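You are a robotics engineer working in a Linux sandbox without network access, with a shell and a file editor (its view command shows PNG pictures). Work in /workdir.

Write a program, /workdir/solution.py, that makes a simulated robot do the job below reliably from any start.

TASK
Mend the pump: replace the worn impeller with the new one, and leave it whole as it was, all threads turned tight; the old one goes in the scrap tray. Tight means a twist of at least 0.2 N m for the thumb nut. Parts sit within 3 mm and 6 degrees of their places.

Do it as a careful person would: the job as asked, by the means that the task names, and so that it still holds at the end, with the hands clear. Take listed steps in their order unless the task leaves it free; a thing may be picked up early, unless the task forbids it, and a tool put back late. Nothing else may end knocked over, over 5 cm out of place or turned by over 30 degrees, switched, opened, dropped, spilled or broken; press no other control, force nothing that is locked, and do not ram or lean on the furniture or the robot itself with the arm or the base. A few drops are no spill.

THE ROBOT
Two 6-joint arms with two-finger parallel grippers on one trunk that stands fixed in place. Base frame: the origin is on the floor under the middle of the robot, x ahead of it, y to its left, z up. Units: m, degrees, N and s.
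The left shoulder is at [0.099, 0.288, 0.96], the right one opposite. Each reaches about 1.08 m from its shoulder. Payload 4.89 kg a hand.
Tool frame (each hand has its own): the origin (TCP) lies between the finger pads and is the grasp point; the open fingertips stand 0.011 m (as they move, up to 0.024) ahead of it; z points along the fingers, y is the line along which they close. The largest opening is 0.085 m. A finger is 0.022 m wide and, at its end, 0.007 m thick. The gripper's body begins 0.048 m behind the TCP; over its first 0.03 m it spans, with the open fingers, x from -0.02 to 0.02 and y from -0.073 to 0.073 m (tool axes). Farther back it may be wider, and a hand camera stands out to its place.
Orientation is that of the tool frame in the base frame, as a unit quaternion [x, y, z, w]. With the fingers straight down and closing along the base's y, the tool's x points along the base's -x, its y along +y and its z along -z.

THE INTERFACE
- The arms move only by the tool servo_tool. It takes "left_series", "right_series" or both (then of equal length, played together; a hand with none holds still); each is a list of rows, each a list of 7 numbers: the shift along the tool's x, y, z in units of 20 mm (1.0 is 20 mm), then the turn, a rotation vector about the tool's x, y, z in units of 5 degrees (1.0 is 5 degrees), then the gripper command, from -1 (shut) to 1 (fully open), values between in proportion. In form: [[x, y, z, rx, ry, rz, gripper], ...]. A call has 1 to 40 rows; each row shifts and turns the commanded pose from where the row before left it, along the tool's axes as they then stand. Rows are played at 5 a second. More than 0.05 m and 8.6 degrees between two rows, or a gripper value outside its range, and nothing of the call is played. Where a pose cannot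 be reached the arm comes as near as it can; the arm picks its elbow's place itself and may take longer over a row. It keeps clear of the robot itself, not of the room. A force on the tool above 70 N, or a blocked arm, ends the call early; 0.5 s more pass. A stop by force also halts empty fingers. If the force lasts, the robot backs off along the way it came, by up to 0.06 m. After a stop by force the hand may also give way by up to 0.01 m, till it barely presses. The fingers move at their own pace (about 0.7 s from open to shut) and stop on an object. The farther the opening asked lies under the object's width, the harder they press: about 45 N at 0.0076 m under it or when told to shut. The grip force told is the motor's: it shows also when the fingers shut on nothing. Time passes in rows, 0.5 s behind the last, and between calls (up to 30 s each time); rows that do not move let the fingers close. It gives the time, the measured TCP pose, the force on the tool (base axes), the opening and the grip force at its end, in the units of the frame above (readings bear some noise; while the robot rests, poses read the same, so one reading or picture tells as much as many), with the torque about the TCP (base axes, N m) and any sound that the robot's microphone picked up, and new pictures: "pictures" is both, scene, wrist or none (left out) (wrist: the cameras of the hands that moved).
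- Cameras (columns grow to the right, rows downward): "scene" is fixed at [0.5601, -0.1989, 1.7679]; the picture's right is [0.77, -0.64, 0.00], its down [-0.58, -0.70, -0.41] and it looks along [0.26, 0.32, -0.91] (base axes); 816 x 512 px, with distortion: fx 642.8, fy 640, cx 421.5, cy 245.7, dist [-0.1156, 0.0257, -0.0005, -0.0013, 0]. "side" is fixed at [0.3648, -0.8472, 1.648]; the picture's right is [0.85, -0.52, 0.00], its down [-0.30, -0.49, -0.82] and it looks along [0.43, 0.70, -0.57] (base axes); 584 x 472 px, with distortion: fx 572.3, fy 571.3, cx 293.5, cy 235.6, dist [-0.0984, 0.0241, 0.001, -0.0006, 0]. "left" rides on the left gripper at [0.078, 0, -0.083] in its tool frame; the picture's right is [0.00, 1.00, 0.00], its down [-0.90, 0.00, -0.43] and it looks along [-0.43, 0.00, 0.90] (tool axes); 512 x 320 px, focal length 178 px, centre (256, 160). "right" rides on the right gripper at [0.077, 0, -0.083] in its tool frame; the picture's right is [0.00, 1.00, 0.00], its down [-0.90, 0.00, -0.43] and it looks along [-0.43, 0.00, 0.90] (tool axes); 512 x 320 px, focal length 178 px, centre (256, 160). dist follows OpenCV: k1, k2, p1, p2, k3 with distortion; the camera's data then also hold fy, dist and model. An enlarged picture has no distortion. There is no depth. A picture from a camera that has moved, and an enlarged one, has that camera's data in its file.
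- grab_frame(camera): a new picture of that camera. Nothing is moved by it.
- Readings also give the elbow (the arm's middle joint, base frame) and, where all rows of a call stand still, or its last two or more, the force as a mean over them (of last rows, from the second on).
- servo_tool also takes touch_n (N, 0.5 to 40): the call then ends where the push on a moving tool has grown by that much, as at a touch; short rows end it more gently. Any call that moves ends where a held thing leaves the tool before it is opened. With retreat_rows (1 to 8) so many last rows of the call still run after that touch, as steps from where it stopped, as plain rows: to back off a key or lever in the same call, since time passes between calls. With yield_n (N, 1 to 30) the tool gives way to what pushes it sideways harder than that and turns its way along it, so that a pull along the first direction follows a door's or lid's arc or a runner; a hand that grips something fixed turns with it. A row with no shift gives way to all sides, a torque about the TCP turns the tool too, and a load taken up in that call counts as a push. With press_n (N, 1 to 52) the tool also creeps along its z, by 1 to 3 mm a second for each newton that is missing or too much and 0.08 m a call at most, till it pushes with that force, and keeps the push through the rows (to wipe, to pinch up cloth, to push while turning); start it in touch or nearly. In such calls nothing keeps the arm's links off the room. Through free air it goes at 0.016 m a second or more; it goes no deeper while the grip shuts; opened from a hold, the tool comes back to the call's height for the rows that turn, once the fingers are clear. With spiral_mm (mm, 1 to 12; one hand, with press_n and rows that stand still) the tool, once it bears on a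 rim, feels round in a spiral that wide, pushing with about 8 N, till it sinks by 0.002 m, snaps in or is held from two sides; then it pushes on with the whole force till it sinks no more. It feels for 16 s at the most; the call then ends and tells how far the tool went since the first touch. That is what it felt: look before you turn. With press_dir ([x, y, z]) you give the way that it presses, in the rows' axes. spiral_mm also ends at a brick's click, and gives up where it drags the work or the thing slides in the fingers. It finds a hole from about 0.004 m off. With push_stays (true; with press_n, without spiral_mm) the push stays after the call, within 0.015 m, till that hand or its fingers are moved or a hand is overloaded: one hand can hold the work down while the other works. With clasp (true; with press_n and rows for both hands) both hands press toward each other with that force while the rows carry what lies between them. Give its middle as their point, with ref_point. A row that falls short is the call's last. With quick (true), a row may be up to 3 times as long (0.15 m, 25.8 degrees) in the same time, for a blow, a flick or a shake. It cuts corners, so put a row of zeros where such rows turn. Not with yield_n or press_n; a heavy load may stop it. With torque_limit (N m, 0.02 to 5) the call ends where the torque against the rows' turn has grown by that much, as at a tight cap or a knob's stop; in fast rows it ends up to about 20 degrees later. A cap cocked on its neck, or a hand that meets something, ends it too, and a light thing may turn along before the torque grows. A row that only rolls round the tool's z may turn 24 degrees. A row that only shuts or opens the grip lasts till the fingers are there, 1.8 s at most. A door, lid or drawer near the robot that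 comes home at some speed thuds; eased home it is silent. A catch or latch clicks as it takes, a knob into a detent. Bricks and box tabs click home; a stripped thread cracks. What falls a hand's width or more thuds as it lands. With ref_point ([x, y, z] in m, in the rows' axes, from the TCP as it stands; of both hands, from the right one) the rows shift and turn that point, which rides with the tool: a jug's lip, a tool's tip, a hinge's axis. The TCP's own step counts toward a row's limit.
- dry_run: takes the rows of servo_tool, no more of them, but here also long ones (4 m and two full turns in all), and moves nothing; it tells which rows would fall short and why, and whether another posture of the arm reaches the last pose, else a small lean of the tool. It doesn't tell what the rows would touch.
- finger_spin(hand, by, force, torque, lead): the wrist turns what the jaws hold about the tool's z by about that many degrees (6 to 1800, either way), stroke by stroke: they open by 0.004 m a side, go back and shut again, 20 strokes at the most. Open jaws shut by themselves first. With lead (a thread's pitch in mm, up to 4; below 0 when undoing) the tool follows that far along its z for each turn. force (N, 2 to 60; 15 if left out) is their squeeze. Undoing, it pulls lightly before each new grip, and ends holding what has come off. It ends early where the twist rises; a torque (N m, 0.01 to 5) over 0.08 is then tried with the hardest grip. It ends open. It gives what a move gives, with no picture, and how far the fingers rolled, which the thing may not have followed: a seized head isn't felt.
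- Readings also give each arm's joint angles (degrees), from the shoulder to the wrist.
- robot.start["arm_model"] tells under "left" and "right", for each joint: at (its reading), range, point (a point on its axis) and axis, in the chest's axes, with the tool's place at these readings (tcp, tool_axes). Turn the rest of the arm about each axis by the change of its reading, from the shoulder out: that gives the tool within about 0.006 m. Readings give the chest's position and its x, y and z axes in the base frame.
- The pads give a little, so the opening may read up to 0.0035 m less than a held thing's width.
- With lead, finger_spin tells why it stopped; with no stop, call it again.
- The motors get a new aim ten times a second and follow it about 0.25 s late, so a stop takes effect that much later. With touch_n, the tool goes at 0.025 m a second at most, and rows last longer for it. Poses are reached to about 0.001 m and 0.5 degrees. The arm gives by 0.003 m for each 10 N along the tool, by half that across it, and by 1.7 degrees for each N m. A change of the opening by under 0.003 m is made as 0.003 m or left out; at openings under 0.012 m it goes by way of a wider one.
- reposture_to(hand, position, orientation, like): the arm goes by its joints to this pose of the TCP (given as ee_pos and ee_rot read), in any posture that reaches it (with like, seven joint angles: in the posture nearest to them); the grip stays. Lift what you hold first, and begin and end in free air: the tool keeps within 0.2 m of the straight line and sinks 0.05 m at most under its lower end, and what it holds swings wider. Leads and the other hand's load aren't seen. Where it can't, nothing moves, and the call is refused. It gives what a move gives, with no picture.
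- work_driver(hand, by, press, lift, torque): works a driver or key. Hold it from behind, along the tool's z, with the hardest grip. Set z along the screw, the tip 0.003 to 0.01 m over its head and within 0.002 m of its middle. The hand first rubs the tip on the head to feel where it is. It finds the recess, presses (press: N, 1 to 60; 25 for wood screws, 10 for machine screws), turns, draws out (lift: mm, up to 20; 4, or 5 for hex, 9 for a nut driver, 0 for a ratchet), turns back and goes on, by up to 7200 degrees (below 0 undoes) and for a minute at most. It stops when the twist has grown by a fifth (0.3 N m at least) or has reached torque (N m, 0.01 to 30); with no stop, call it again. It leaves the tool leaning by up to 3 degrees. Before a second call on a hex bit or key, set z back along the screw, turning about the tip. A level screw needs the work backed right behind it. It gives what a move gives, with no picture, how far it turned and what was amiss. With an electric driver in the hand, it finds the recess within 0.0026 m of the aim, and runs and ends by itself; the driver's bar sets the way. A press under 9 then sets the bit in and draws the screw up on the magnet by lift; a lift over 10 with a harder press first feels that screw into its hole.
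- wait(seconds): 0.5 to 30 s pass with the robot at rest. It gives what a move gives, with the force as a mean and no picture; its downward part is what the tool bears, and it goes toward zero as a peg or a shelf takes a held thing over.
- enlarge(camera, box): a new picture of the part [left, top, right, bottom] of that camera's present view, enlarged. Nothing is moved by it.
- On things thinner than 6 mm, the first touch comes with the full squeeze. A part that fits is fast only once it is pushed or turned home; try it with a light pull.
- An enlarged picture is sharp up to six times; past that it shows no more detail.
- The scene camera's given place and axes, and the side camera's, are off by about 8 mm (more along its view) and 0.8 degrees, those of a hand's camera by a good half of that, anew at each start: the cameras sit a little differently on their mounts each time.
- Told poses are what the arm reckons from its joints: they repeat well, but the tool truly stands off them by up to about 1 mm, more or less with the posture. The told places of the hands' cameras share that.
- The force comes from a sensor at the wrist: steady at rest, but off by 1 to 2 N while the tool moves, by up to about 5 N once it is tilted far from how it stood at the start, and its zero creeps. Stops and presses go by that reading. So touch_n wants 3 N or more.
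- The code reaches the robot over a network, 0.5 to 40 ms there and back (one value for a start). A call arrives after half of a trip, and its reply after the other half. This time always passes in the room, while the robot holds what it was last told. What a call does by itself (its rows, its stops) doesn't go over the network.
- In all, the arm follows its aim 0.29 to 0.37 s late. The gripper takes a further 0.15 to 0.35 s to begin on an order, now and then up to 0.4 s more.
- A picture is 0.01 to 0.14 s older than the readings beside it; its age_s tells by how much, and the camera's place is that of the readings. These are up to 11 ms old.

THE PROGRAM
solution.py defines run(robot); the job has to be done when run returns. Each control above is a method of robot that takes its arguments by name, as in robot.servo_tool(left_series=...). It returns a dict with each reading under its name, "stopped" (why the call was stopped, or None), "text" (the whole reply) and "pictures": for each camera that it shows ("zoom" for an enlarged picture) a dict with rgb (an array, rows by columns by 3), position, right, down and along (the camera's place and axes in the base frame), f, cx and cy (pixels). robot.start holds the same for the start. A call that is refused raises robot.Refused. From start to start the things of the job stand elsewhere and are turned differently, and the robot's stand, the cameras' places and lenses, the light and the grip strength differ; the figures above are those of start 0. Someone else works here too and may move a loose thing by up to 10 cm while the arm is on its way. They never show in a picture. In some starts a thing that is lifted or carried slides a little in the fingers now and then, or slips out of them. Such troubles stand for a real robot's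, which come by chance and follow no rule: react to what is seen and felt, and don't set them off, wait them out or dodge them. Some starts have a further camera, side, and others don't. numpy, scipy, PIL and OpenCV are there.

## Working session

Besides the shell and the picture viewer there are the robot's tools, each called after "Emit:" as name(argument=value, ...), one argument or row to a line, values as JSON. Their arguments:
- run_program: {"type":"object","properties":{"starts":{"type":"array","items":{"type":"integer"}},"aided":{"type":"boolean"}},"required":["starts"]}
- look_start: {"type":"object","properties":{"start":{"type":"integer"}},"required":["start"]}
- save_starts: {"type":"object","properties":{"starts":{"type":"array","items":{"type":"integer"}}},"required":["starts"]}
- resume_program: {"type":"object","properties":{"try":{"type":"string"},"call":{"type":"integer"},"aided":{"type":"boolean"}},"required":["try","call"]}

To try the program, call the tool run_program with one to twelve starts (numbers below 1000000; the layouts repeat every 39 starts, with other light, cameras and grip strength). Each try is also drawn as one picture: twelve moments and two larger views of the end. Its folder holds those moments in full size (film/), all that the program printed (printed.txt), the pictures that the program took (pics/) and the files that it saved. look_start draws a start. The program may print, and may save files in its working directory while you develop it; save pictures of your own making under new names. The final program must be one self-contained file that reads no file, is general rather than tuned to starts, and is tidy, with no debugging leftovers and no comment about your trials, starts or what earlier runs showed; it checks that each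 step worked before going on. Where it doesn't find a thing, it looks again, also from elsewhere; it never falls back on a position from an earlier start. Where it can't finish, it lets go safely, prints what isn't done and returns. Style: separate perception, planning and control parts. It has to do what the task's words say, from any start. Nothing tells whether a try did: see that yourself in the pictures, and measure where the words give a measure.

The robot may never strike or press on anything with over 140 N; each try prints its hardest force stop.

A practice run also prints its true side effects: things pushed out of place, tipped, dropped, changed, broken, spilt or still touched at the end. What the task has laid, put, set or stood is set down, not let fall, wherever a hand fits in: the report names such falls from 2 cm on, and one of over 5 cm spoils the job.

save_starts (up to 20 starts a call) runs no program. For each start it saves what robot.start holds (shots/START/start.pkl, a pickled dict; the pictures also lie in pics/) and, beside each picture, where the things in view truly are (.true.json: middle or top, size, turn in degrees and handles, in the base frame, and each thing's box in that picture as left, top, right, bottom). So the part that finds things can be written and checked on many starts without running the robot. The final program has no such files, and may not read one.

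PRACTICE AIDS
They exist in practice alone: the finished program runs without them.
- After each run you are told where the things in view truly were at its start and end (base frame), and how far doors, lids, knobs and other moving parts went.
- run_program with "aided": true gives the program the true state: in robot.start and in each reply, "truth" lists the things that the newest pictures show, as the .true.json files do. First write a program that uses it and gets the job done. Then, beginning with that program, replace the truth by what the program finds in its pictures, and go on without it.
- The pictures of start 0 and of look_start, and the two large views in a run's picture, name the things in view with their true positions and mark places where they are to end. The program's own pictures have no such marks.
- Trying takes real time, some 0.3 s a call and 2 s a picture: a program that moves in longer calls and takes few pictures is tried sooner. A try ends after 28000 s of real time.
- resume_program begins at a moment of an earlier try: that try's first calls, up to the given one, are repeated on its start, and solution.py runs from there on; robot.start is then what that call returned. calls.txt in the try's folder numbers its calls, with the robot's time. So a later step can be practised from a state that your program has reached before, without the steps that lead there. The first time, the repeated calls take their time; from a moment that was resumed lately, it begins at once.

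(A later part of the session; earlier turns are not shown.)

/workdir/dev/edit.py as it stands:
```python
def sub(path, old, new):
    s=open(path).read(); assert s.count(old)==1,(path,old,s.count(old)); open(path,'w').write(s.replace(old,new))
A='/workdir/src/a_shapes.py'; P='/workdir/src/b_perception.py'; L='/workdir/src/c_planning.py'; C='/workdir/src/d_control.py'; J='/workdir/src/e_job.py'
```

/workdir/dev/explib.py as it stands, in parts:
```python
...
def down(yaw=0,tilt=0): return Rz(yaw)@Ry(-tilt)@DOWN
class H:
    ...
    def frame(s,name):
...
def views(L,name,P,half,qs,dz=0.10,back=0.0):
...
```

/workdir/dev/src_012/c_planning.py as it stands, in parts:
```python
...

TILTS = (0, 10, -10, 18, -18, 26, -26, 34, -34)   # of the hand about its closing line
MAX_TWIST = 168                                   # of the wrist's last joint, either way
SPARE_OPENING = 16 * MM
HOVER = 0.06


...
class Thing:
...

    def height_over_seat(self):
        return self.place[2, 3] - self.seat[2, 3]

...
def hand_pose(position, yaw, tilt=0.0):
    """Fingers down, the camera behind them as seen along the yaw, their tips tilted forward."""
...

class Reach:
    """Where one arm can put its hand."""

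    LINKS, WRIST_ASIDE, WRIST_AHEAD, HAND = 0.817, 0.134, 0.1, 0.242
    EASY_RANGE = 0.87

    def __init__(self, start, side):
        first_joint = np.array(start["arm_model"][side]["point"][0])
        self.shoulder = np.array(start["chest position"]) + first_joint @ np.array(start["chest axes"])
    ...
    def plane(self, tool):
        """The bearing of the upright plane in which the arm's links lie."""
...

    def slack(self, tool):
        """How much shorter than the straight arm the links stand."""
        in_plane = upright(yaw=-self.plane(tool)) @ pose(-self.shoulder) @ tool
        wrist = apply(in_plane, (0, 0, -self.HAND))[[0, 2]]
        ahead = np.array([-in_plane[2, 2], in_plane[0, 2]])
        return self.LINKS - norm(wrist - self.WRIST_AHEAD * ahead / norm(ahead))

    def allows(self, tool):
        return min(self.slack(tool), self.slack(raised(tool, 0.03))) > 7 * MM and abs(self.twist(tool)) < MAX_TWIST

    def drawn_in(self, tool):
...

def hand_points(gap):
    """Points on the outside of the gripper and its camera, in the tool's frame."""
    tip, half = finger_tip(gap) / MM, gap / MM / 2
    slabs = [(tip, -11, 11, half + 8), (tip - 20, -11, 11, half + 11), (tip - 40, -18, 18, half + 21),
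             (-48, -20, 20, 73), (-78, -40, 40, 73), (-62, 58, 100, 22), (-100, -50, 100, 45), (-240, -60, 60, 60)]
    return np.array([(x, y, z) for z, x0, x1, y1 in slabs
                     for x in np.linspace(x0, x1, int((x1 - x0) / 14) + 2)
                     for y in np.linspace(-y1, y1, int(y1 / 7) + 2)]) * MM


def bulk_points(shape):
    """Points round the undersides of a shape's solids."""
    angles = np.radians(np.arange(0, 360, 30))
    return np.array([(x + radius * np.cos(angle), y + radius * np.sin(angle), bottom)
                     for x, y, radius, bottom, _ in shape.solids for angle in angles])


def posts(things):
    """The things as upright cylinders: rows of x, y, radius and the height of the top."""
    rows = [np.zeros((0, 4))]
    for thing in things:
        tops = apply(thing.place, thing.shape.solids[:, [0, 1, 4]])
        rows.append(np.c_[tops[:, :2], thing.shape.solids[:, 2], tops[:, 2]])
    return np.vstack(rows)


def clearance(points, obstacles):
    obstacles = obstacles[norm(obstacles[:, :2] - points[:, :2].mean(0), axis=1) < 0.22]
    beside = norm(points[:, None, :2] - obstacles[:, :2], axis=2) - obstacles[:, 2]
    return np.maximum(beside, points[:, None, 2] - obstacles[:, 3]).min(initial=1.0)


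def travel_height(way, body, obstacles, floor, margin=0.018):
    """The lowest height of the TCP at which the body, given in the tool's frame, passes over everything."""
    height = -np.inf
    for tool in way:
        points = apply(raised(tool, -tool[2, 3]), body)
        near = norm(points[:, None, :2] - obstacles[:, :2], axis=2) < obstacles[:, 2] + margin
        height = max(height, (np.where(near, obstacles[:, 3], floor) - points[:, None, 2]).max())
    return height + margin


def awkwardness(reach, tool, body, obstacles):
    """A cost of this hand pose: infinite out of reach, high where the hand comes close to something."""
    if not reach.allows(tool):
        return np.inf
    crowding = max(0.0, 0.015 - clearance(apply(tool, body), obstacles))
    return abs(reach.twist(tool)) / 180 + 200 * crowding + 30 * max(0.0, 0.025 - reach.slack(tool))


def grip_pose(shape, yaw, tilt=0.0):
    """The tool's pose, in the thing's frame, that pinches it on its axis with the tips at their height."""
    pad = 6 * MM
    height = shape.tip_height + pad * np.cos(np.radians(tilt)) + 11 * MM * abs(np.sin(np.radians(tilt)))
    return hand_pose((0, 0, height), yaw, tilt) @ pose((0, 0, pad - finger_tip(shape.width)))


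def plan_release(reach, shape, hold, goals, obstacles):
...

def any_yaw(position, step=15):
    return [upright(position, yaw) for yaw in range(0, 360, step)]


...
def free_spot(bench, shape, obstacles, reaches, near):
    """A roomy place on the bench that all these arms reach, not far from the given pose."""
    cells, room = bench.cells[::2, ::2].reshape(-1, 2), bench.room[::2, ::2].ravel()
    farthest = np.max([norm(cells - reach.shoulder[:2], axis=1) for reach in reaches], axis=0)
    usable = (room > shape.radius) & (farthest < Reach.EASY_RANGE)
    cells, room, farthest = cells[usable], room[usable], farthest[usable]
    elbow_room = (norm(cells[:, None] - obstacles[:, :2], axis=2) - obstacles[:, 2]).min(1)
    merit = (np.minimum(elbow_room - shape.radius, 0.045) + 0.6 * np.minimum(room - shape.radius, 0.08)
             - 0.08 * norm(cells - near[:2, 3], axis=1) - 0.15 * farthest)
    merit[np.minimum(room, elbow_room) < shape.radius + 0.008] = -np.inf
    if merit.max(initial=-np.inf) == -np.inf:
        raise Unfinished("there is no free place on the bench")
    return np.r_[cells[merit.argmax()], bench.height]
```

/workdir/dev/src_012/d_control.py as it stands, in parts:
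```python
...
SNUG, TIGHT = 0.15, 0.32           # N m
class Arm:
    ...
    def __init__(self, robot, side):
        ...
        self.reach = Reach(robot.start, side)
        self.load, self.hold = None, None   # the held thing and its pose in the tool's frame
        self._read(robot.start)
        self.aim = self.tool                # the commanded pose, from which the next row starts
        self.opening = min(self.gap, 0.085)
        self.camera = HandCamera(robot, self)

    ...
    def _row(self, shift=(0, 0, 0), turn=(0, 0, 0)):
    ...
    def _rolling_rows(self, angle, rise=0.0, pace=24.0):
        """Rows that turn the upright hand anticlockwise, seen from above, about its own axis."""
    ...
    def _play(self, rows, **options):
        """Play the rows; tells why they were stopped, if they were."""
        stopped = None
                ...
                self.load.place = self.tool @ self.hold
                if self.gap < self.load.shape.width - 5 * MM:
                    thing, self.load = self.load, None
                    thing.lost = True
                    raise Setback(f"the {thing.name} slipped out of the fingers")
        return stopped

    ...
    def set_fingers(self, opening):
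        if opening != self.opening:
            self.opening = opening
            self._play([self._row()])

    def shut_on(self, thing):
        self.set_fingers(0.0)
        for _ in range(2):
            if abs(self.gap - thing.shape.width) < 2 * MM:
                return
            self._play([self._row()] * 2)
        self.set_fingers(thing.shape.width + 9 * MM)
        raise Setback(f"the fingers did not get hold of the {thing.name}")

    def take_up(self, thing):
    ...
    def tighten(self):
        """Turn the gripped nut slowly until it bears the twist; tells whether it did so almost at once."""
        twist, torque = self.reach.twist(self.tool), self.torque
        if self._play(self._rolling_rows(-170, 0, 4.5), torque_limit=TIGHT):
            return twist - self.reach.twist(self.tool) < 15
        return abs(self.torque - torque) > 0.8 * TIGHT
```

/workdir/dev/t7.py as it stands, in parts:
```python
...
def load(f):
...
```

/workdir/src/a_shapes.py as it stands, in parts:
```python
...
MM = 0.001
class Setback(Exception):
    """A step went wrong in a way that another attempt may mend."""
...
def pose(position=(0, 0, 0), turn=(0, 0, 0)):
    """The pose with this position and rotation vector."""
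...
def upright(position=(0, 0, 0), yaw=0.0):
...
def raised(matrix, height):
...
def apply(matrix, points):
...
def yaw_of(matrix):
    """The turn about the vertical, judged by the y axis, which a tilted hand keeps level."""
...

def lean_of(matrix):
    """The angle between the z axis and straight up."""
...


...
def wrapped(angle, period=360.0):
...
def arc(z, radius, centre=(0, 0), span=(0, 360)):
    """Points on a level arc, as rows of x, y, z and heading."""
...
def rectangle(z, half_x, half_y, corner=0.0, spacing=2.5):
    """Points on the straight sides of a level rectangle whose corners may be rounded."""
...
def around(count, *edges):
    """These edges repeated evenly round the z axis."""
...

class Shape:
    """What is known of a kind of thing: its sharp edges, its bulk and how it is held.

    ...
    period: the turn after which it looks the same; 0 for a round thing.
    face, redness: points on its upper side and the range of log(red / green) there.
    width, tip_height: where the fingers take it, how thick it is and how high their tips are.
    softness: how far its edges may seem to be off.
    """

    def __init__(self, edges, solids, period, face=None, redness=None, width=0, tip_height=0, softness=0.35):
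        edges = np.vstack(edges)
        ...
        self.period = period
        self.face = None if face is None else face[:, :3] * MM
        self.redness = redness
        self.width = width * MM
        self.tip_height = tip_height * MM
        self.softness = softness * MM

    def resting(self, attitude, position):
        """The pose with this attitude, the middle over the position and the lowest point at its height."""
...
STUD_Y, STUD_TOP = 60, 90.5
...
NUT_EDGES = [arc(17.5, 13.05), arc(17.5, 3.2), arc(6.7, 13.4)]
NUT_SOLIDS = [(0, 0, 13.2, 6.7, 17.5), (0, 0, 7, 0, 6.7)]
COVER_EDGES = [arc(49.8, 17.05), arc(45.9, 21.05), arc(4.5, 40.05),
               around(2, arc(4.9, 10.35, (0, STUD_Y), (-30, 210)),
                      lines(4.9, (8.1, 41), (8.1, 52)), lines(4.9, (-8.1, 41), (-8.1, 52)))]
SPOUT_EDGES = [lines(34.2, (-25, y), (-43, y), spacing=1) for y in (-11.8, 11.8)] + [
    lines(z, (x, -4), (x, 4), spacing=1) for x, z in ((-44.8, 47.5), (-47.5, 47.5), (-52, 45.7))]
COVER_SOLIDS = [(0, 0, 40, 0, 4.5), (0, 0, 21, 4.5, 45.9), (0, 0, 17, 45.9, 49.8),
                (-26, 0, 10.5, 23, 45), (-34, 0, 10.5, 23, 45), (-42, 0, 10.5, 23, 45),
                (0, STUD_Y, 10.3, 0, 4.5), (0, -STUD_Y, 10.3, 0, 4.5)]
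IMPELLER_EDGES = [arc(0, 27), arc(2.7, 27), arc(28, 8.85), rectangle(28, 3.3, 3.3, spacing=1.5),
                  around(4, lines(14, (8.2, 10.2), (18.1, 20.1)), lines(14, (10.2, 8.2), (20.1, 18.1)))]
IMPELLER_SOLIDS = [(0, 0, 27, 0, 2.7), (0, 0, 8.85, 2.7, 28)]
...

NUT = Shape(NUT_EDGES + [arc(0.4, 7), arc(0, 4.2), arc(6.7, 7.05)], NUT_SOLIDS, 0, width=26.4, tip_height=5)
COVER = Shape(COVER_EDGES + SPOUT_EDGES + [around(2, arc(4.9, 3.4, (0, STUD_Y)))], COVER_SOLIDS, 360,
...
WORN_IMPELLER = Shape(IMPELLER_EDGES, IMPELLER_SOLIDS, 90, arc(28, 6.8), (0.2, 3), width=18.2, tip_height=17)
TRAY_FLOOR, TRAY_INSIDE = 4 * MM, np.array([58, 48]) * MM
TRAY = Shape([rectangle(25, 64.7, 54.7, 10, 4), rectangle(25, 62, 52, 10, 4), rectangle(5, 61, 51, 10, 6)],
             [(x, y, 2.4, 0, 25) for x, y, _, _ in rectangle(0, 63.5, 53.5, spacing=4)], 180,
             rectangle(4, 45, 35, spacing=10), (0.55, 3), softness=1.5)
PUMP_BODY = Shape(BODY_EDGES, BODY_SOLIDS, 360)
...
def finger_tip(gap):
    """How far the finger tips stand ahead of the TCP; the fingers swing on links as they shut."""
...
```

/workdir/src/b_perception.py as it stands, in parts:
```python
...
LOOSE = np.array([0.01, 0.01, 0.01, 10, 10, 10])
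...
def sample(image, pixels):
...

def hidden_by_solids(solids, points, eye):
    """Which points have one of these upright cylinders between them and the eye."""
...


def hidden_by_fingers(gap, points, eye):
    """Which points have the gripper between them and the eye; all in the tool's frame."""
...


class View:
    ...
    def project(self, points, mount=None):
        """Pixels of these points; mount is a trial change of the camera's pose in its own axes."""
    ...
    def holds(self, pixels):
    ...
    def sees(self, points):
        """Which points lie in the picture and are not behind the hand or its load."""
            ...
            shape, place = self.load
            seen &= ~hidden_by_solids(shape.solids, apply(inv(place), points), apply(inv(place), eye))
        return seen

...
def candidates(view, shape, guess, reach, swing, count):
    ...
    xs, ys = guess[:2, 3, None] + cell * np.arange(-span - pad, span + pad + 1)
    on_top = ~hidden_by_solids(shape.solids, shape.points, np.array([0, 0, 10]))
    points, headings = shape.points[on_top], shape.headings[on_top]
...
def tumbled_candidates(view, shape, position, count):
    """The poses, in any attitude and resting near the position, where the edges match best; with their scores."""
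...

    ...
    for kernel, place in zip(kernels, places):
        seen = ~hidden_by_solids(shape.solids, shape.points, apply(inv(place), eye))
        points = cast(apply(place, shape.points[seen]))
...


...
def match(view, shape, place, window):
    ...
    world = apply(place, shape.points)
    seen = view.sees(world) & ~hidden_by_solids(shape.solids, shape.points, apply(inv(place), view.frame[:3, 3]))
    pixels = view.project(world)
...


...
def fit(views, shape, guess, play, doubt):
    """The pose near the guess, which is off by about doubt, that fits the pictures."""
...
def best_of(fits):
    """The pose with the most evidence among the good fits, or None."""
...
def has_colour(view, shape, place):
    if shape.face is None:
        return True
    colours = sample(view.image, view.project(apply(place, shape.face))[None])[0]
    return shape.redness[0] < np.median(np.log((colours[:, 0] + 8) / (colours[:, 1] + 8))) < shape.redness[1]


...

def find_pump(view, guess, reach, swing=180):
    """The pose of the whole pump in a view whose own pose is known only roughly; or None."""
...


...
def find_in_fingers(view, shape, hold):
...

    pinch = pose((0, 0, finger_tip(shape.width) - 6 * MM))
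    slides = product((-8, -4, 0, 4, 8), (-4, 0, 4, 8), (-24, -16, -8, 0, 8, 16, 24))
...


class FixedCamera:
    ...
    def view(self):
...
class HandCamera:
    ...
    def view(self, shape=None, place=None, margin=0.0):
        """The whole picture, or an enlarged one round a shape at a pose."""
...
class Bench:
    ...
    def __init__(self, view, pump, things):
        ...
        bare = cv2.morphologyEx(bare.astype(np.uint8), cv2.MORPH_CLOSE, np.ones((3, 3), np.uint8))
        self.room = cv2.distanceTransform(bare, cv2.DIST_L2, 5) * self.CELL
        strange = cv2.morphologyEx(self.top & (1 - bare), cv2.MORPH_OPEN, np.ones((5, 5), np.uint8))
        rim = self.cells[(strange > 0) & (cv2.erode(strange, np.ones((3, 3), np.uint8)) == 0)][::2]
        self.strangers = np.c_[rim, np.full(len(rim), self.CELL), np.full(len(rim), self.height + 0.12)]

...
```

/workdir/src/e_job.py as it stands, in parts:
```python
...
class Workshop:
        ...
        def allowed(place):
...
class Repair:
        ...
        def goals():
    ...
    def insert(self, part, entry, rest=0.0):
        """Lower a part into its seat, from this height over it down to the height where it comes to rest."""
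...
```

View /workdir/dev/m.png

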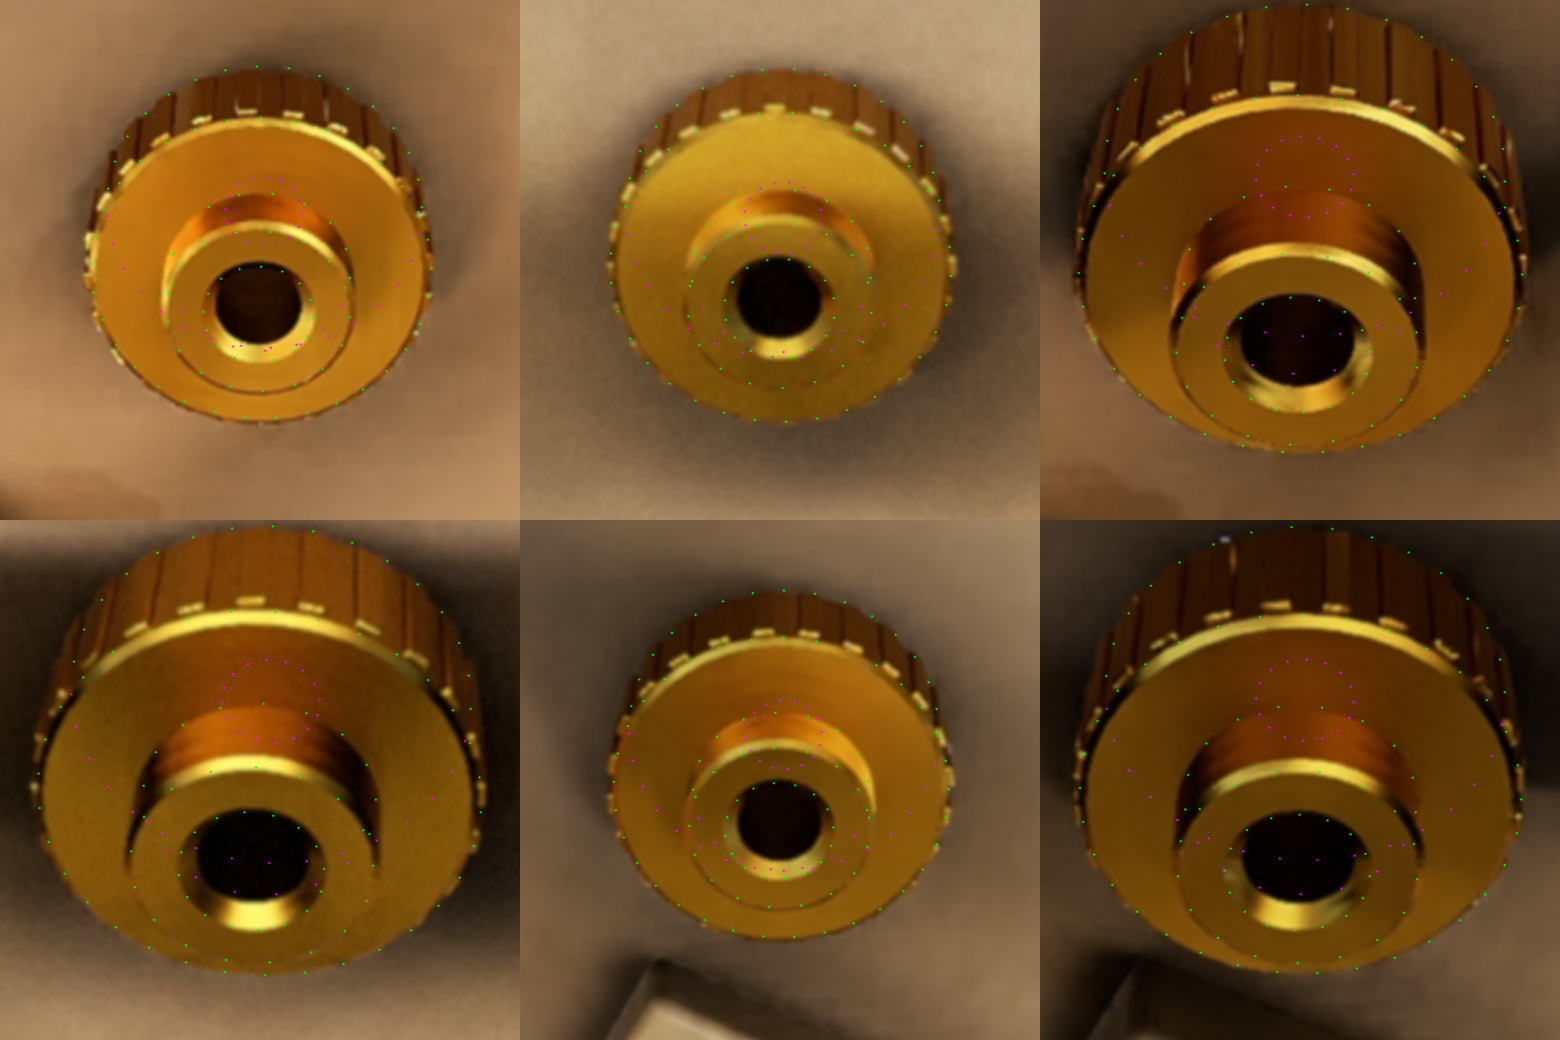

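```bash
cd /workdir/dev; cat > e10.py <<'EOF'
from edit import *
# ---------------- shapes
sub(A,'''def lean_of(matrix):''','''def tilt_of(tool):
    """How far a hand is tilted about its closing line, its tips forward and its camera down."""
    return np.degrees(np.arctan2(-tool[2, 0], -tool[2, 2]))


def lean_of(matrix):''')
sub(A,'''    face, redness: points on its upper side and the range of log(red / green) there.
    width, tip_height: where the fingers take it, how thick it is and how high their tips are.
''','''    pinches: how thick it is where the fingers take it, and the height of their tips; from above, from beneath.
    face, redness: points on its surface and the range of log(red / green) there.
''')
sub(A,'''period, face=None, redness=None, width=0, tip_height=0, softness=0.35):''','''period, pinches=((0, 0),), face=None, redness=None, softness=0.35):''')
sub(A,'''        self.face = None if face is None else face[:, :3] * MM
        self.redness = redness
        self.width = width * MM
        self.tip_height = tip_height * MM
        self.softness = softness * MM
''','''        self.pinches = np.array(pinches) * MM
        self.width = self.pinches[0, 0]
        self.face = None if face is None else face[:, :3] * MM
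        self.redness = redness
        self.softness = softness * MM

    def pinch(self, grip):
        """The thickness and tip height for a tool at this pose in the shape's frame."""
        return self.pinches[-1 if grip[2, 2] > 0 else 0]

    def shows(self, points, place, eye):
        """Which of its own points the shape at this pose does not hide from the eye."""
        return ~hidden_by_solids(self.solids, points, apply(inv(place), eye))
''')
s=open(A).read()
i=s.index('NUT = Shape('); j=s.index('TRAY_FLOOR, TRAY_INSIDE')
s=s[:i]+'''IMPELLER_FACE = np.vstack([arc(28, 6.8), arc(0, 15)])

NUT = Shape(NUT_EDGES + [arc(0.4, 7), arc(0, 4.2), arc(6.7, 7.05)], NUT_SOLIDS, 0, [(26.4, 5), (26.4, 16)])
COVER = Shape(COVER_EDGES + SPOUT_EDGES + [around(2, arc(4.9, 3.4, (0, STUD_Y))), arc(0, 39.6)], COVER_SOLIDS, 360,
              [(42, 28)])
PLATE = Shape([arc(5, 39), arc(8, 39), arc(24.2, 15.2), arc(24.2, 11.85), arc(0, 33), arc(0, 11.85)],
              [(0, 0, 33, 0, 5), (0, 0, 39, 5, 8), (0, 0, 15.2, 8, 24.2)], 0, [(30.2, 11), (78, 18)])
NEW_IMPELLER = Shape(IMPELLER_EDGES, IMPELLER_SOLIDS, 90, [(18.2, 17), (54, 12.5)], IMPELLER_FACE, (-1, 0.32))
WORN_IMPELLER = Shape(IMPELLER_EDGES, IMPELLER_SOLIDS, 90, [(18.2, 17), (54, 12.5)], IMPELLER_FACE, (0.2, 3))
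'''+s[j:]
s=s.replace('''\n\nIMPELLER_FACE''','''\nIMPELLER_FACE''')
s=s.replace('''rectangle(4, 45, 35, spacing=10), (0.55, 3), softness=1.5)''','''face=rectangle(4, 45, 35, spacing=10), redness=(0.55, 3), softness=1.5)''')
open(A,'w').write(s)
# move hidden_by_solids to the shapes
s=open(P).read()
i=s.index('def hidden_by_solids'); j=s.index('def hidden_by_fingers')
fn=s[i:j]; open(P,'w').write(s[:i]+s[j:])
sub(A,'class Shape:',fn+'class Shape:')
# ---------------- perception
sub(P,'''            seen &= ~hidden_by_solids(shape.solids, apply(inv(place), points), apply(inv(place), eye))''','''            seen &= shape.shows(apply(inv(place), points), place, eye)''')
sub(P,'''    on_top = ~hidden_by_solids(shape.solids, shape.points, np.array([0, 0, 10]))''','''    on_top = shape.shows(shape.points, upright(), (0, 0, 10))''')
sub(P,'''        seen = ~hidden_by_solids(shape.solids, shape.points, apply(inv(place), eye))''','''        seen = shape.shows(shape.points, place, eye)''')
sub(P,'''view.sees(world) & ~hidden_by_solids(shape.solids, shape.points, apply(inv(place), view.frame[:3, 3]))''','''view.sees(world) & shape.shows(shape.points, place, view.frame[:3, 3])''')
sub(P,'''    if shape.face is None:
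        return True
    colours = sample(view.image, view.project(apply(place, shape.face))[None])[0]
''','''    face = [] if shape.face is None else shape.face[shape.shows(shape.face, place, view.frame[:3, 3])]
    if len(face) == 0:
        return True
    colours = sample(view.image, view.project(apply(place, face))[None])[0]
''')
sub(P,'''def find_pump(''','''def find_tumbled(views, shape, centre, reach, heights, allowed=lambda place: True):
    """The pose of the shape, however it lies, within reach of the centre and near one of the heights; or None."""
    steps = 3.6 * shape.radius * np.arange(-(tiles := round(reach / (3.6 * shape.radius))), tiles + 1)
    positions = [np.r_[centre[:2] + (x, y), z] for x, y, z in product(steps, steps, heights)]
    scored = [each for view, position in product(views, positions) if view.holds(view.project(position))
              for each in tumbled_candidates(view, shape, position, 4 if tiles else 12) if allowed(each[1])]
    scored.sort(key=lambda each: -each[0])
    fits = [fit(views, shape, start, LOOSE, 0.2 * shape.radius) for _, start in scored[:24]]
    return best_of(each for each in fits if allowed(each.place) and has_colour(views[0], shape, each.place))


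def find_pump(''')
sub(P,'finger_tip(shape.width) - 6 * MM','finger_tip(view.gap) - 6 * MM')
sub(P,'''        self.room = cv2.distanceTransform(bare, cv2.DIST_L2, 5) * self.CELL
''','''        self.room = cv2.distanceTransform(bare, cv2.DIST_L2, 5) * self.CELL
        self.inland = cv2.distanceTransform(self.top, cv2.DIST_L2, 5) * self.CELL
''')
# ---------------- planning
sub(L,'''TILTS = (0, 10, -10, 18, -18, 26, -26, 34, -34)   # of the hand about its closing line
MAX_TWIST = 168                                   # of the wrist's last joint, either way
SPARE_OPENING = 16 * MM
HOVER = 0.06
''','''TILTS = (0, 10, -10, 18, -18, 26, -26, 32, -32)   # of the hand against the thing that it takes
ALL_TILTS = range(-178, 180, 5)
TILT_RANGE = (-58, 32)   # in which the hand and its camera stay clear of the bench
MAX_TWIST = 168          # of the wrist's last joint, either way
WIDE_OPEN = 85 * MM
HOVER = 0.06
''')
sub(L,'''    def height_over_seat(self):''','''    def middle(self):
        return apply(self.place, self.shape.middle)

    def outline(self):
        return apply(self.place, self.shape.points)

    def in_doubt(self, what_happened):
        """Mark the thing as one to be looked for anew; gives the setback to raise."""
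        self.lost = True
        return Setback(f"the {self.name} {what_happened}")

    def height_over_seat(self):''')
sub(L,'''class Reach:''','''def withdrawn(tool, height):
    """The tool's pose, raised by about this height along the faces of the fingers."""
    return raised(tool, height) @ pose((0, -height * tool[2, 1], 0))


class Reach:''')
sub(L,'''    def slack(self, tool):
        """How much shorter than the straight arm the links stand."""
        in_plane = upright(yaw=-self.plane(tool)) @ pose(-self.shoulder) @ tool
        wrist = apply(in_plane, (0, 0, -self.HAND))[[0, 2]]
        ahead = np.array([-in_plane[2, 2], in_plane[0, 2]])
        return self.LINKS - norm(wrist - self.WRIST_AHEAD * ahead / norm(ahead))

    def allows(self, tool):
        return min(self.slack(tool), self.slack(raised(tool, 0.03))) > 7 * MM and abs(self.twist(tool)) < MAX_TWIST
''','''    def wrist_joints(self, tool):
        """The end of the forearm, and the middles of the wrist's joints from there to the hand."""
        aside = upright(yaw=self.plane(tool))[:3, 1]
        ahead = np.cross(tool[:3, 2], aside)
        last = apply(tool, (0, 0, -self.HAND))
        first = last - self.WRIST_AHEAD * ahead / norm(ahead)
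        return np.array([first + self.sense * self.WRIST_ASIDE * aside, first, last])

    def bulk(self, tool, body):
        """Points on the body, given in the tool's frame, and on the undersides of the wrist's housings."""
        undersides = [(x, y, -0.06) for x, y in product((-0.04, 0, 0.04), repeat=2)]
        return np.vstack([apply(tool, body), *(joint + undersides for joint in self.wrist_joints(tool))])

    def slack(self, tool):
        """How much shorter than the straight arm the links stand."""
        return self.LINKS - norm(self.wrist_joints(tool)[0] - self.shoulder)

    def allows(self, tool):
        return (min(self.slack(tool), self.slack(raised(tool, 0.03))) > 7 * MM and abs(self.twist(tool)) < MAX_TWIST
                and self.wrist_joints(tool)[:, 2].min() > tool[2, 3] + 0.075)
''')
s=open(L).read()
i=s.index('def bulk_points'); j=s.index('def any_yaw')
s=s[:i]+'''def posts(things):
    """The things as upright cylinders: rows of x, y, radius and the height of the top."""
    rows = [np.zeros((0, 4))]
    for thing in things:
        if lean_of(thing.place) < 10:
            tops, radii = apply(thing.place, thing.shape.solids[:, [0, 1, 4]]), thing.shape.solids[:, 2]
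        else:
            tops, radii = thing.outline()[::3], 4 * MM
        rows.append(np.insert(tops, 2, radii, axis=1))
    return np.vstack(rows)


def clearance(points, obstacles):
    near = (obstacles[:, :2] > points[:, :2].min(0) - 0.06) & (obstacles[:, :2] < points[:, :2].max(0) + 0.06)
    obstacles = obstacles[near.all(1)]
    beside = norm(points[:, None, :2] - obstacles[:, :2], axis=2) - obstacles[:, 2]
    return np.maximum(beside, points[:, None, 2] - obstacles[:, 3]).min(initial=1.0)


def travel_height(reach, way, body, obstacles, floor, margin=0.018):
    """The lowest height of the TCP at which the body, given in the tool's frame, passes over everything."""
    height = -np.inf
    for tool in way:
        points = reach.bulk(tool, body)
        near = norm(points[:, None, :2] - obstacles[:, :2], axis=2) < obstacles[:, 2] + margin
        height = max(height, tool[2, 3] + (np.where(near, obstacles[:, 3], floor) - points[:, None, 2]).max())
    return height + margin


def opening_for(shape, grip):
    return min(shape.pinch(grip)[0] + 16 * MM, WIDE_OPEN)


def awkwardness(reach, shape, place, grip, obstacles):
    """A cost of having the open hand round a thing: infinite if it cannot be, high if it is close to something."""
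    tool = place @ grip
    if not reach.allows(tool):
        return np.inf
    points = reach.bulk(tool, hand_points(opening_for(shape, grip)))
    crowding = max(0.0, 0.015 - clearance(points, obstacles))
    digging = max(0.0, apply(place, shape.points)[:, 2].min() - points[:, 2].min())
    return abs(reach.twist(tool)) / 180 + 200 * crowding + 2000 * digging + 30 * max(0.0, 0.025 - reach.slack(tool))


def grip_pose(shape, yaw, tilt=0.0):
    """The tool's pose, in the thing's frame, that pinches it on its axis with the tips at their height."""
    pad, cos, sin = 6 * MM, np.cos(np.radians(tilt)), np.sin(np.radians(tilt))
    width, tip_height = shape.pinch(hand_pose((0, 0, 0), yaw, tilt))
    height = tip_height + pad * cos + np.copysign(11 * MM * sin, cos)
    return hand_pose((0, 0, height), yaw, tilt) @ pose((0, 0, pad - finger_tip(width)))


def lean_left(tilt):
    """The lean that a thing held at this tilt keeps when the hand turns it as far upright as it may."""
    beyond = wrapped(tilt - np.mean(TILT_RANGE))
    return beyond - np.clip(beyond, -np.ptp(TILT_RANGE) / 2, np.ptp(TILT_RANGE) / 2)


def resting_pose(shape, hold, spot, yaw):
    """The pose in which a hand with this yaw sets the held thing down at the spot, as near upright as it can."""
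    grip = inv(hold)
    attitude = upright(yaw=yaw - yaw_of(grip)) @ pose(turn=lean_left(tilt_of(grip)) * grip[:3, 1])
    return shape.resting(attitude, spot)


def plan_release(reach, shape, hold, goals, obstacles):
    """Of these poses for the held thing, the one that suits the arm best, and its cost."""
    costs = [awkwardness(reach, shape, goal, inv(hold), obstacles) for goal in goals]
    return goals[int(np.argmin(costs))], min(costs)


def plan_grasp(arms, thing, tilts, obstacles, goals=None, worst=np.inf):
    """The arm and grip pose that take the thing best, and can bring it upright or to one of the goals; or None."""
    shape, options = thing.shape, []
    yaws = range(0, 360, 180 if shape is COVER else 15 if lean_of(thing.place) < 1 else 5)
    for tilt, yaw in product((tilt for tilt in tilts if abs(tilt) < 90 or len(shape.pinches) > 1), yaws):
        grip = grip_pose(shape, yaw, tilt)
        tool, lean = thing.place @ grip, lean_left(tilt)
        if TILT_RANGE[0] - 3 < tilt_of(tool) < TILT_RANGE[1] + 3:
            cost = (max(abs(tilt_of(tool)), abs(wrapped(tilt - lean))) / 12 + abs(lean) / 6 + 5 * abs(tool[2, 1])
                    + (0.6 if shape.period and yaw % 90 else 0))
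            options += [(cost + 0.2 * rank, arm, grip) for rank, arm in enumerate(arms)]
    best, best_cost = None, worst
    for cost, arm, grip in sorted(options, key=lambda option: option[0]):
        if cost < best_cost:
            cost += awkwardness(arm.reach, shape, thing.place, grip, obstacles)
        if cost < best_cost and goals is not None:
            cost += plan_release(arm.reach, shape, inv(grip), goals, obstacles[:0])[1]
        if cost < best_cost:
            best, best_cost = (arm, grip), cost
    return best


'''+s[j:]
s=s.replace('''def hand_points(gap):''','''@cache
def hand_points(gap):''')
open(L,'w').write(s)
sub(L,'''    cells, room = bench.cells[::2, ::2].reshape(-1, 2), bench.room[::2, ::2].ravel()
''','''    cells = bench.cells[::2, ::2].reshape(-1, 2)
    room, inland = bench.room[::2, ::2].ravel(), bench.inland[::2, ::2].ravel()
''')
sub(L,'''    cells, room, farthest = cells[usable], room[usable], farthest[usable]
''','''    cells, room, inland, farthest = cells[usable], room[usable], inland[usable], farthest[usable]
''')
sub(L,'''             - 0.08 * norm''','''             + 0.4 * np.minimum(inland, 0.14) - 0.08 * norm''')
# ---------------- control
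sub(C,'''        self.load, self.hold = None, None   # the held thing and its pose in the tool's frame
''','''        self.load, self.hold = None, None   # the held thing and its pose in the tool's frame
''')
sub(C,'min(self.gap, 0.085)','min(self.gap, WIDE_OPEN)')
sub(C,'''                if self.gap < self.load.shape.width - 5 * MM:
                    thing, self.load = self.load, None
                    thing.lost = True
                    raise Setback(f"the {thing.name} slipped out of the fingers")
''','''                if self.gap < self.load.shape.pinch(inv(self.hold))[0] - 5 * MM:
                    thing, self.load = self.load, None
                    raise thing.in_doubt("slipped out of the fingers")
''')
sub(C,'''        if opening != self.opening:
            self.opening = opening
''','''        if min(opening, WIDE_OPEN) != self.opening:
            self.opening = min(opening, WIDE_OPEN)
''')
sub(C,'''        self.set_fingers(0.0)
        for _ in range(2):
            if abs(self.gap - thing.shape.width) < 2 * MM:
                return
            self._play([self._row()] * 2)
        self.set_fingers(thing.shape.width + 9 * MM)
        raise Setback(f"the fingers did not get hold of the {thing.name}")
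''','''        width = thing.shape.pinch(inv(thing.place) @ self.tool)[0]
        self.set_fingers(0.0)
        for _ in range(2):
            if abs(self.gap - width) < 2 * MM:
                return
            self._play([self._row()] * 2)
        self.set_fingers(width + 9 * MM)
        raise thing.in_doubt("is not felt between the fingers")
''')
sub(C,'''        """Turn the gripped nut slowly until it bears the twist; tells whether it did so almost at once."""
        twist, torque = self.reach.twist(self.tool), self.torque
        if self._play(self._rolling_rows(-170, 0, 4.5), torque_limit=TIGHT):
            return twist - self.reach.twist(self.tool) < 15
        return abs(self.torque - torque) > 0.8 * TIGHT
''','''        """Turn the gripped nut slowly; tells whether it bears the twist, and whether it did so from the first."""
        twist, torque = self.reach.twist(self.tool), self.torque
        stopped = self._play(self._rolling_rows(-170, 0, 4.5), torque_limit=TIGHT)
        at_once = bool(stopped) and twist - self.reach.twist(self.tool) < 22
        return at_once or abs(self.torque - torque) > 0.8 * TIGHT, at_once
''')
EOF
python3 e10.py; cd ..; grep -h "torque_limit': 0.32" runs/013_*/log.txt runs/012_*/printed.txt | sed 's/.*j7 \(-\?[0-9]*\) .*Tz\([-0-9.]*\) .*\(tighten>tighten\)\(.*\)/\1 \2 \4/' | awk '{print 90-$1, $2, $3, $5}' | sort -n | awk '{printf "%s:%s%s  ", $1,$2,($3==""?"(nostop)":"")}'
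```

```text
0:-0.210  1:-0.060  1:-0.110  1:-0.150  1:-0.170  1:-0.200  1:-0.210  1:-0.210  1:-0.210  1:-0.220  1:-0.240  1:-0.340  2:-0.090  2:-0.230  2:-0.230  2:-0.260  2:-0.270  2:-0.300  2:-0.330  2:-0.330  3:-0.260  3:-0.260  4:-0.120  4:-0.180  5:-0.270  5:-0.290  5:-0.310  6:-0.200  7:-0.210  8:-0.250  8:-0.250  8:-0.320  9:-0.150  10:-0.110  11:-0.220  11:-0.230  12:-0.210  12:-0.300  13:-0.300  14:-0.150  14:-0.200  14:-0.260  15:-0.170  15:-0.280  15:-0.290  15:-0.290  15:-0.290  15:-0.300  15:-0.300  15:-0.300  15:-0.310  15:-0.310  15:-0.310  15:-0.310  15:-0.310  15:-0.310  15:-0.310  15:-0.330  15:-0.330  15:-0.330  16:-0.240  16:-0.260  16:-0.260  16:-0.260  16:-0.270  16:-0.280  16:-0.280  16:-0.280  16:-0.280  16:-0.290  16:-0.290  16:-0.290  16:-0.290  16:-0.290  16:-0.290  16:-0.290  16:-0.300  16:-0.300  16:-0.300  16:-0.300  16:-0.310  16:-0.310  16:-0.310  16:-0.310  17:-0.230  17:-0.230  17:-0.240  17:-0.240  21:-0.230  68:-0.150  72:-0.180  77:-0.190  81:-0.130  91:-0.160  94:-0.120  95:-0.200  97:-0.100  103:-0.120  115:-0.160  117:-0.220  121:-0.170  121:-0.240  127:-0.170  135:-0.150  138:-0.140  154:-0.160  169:0.360(nostop)  
```

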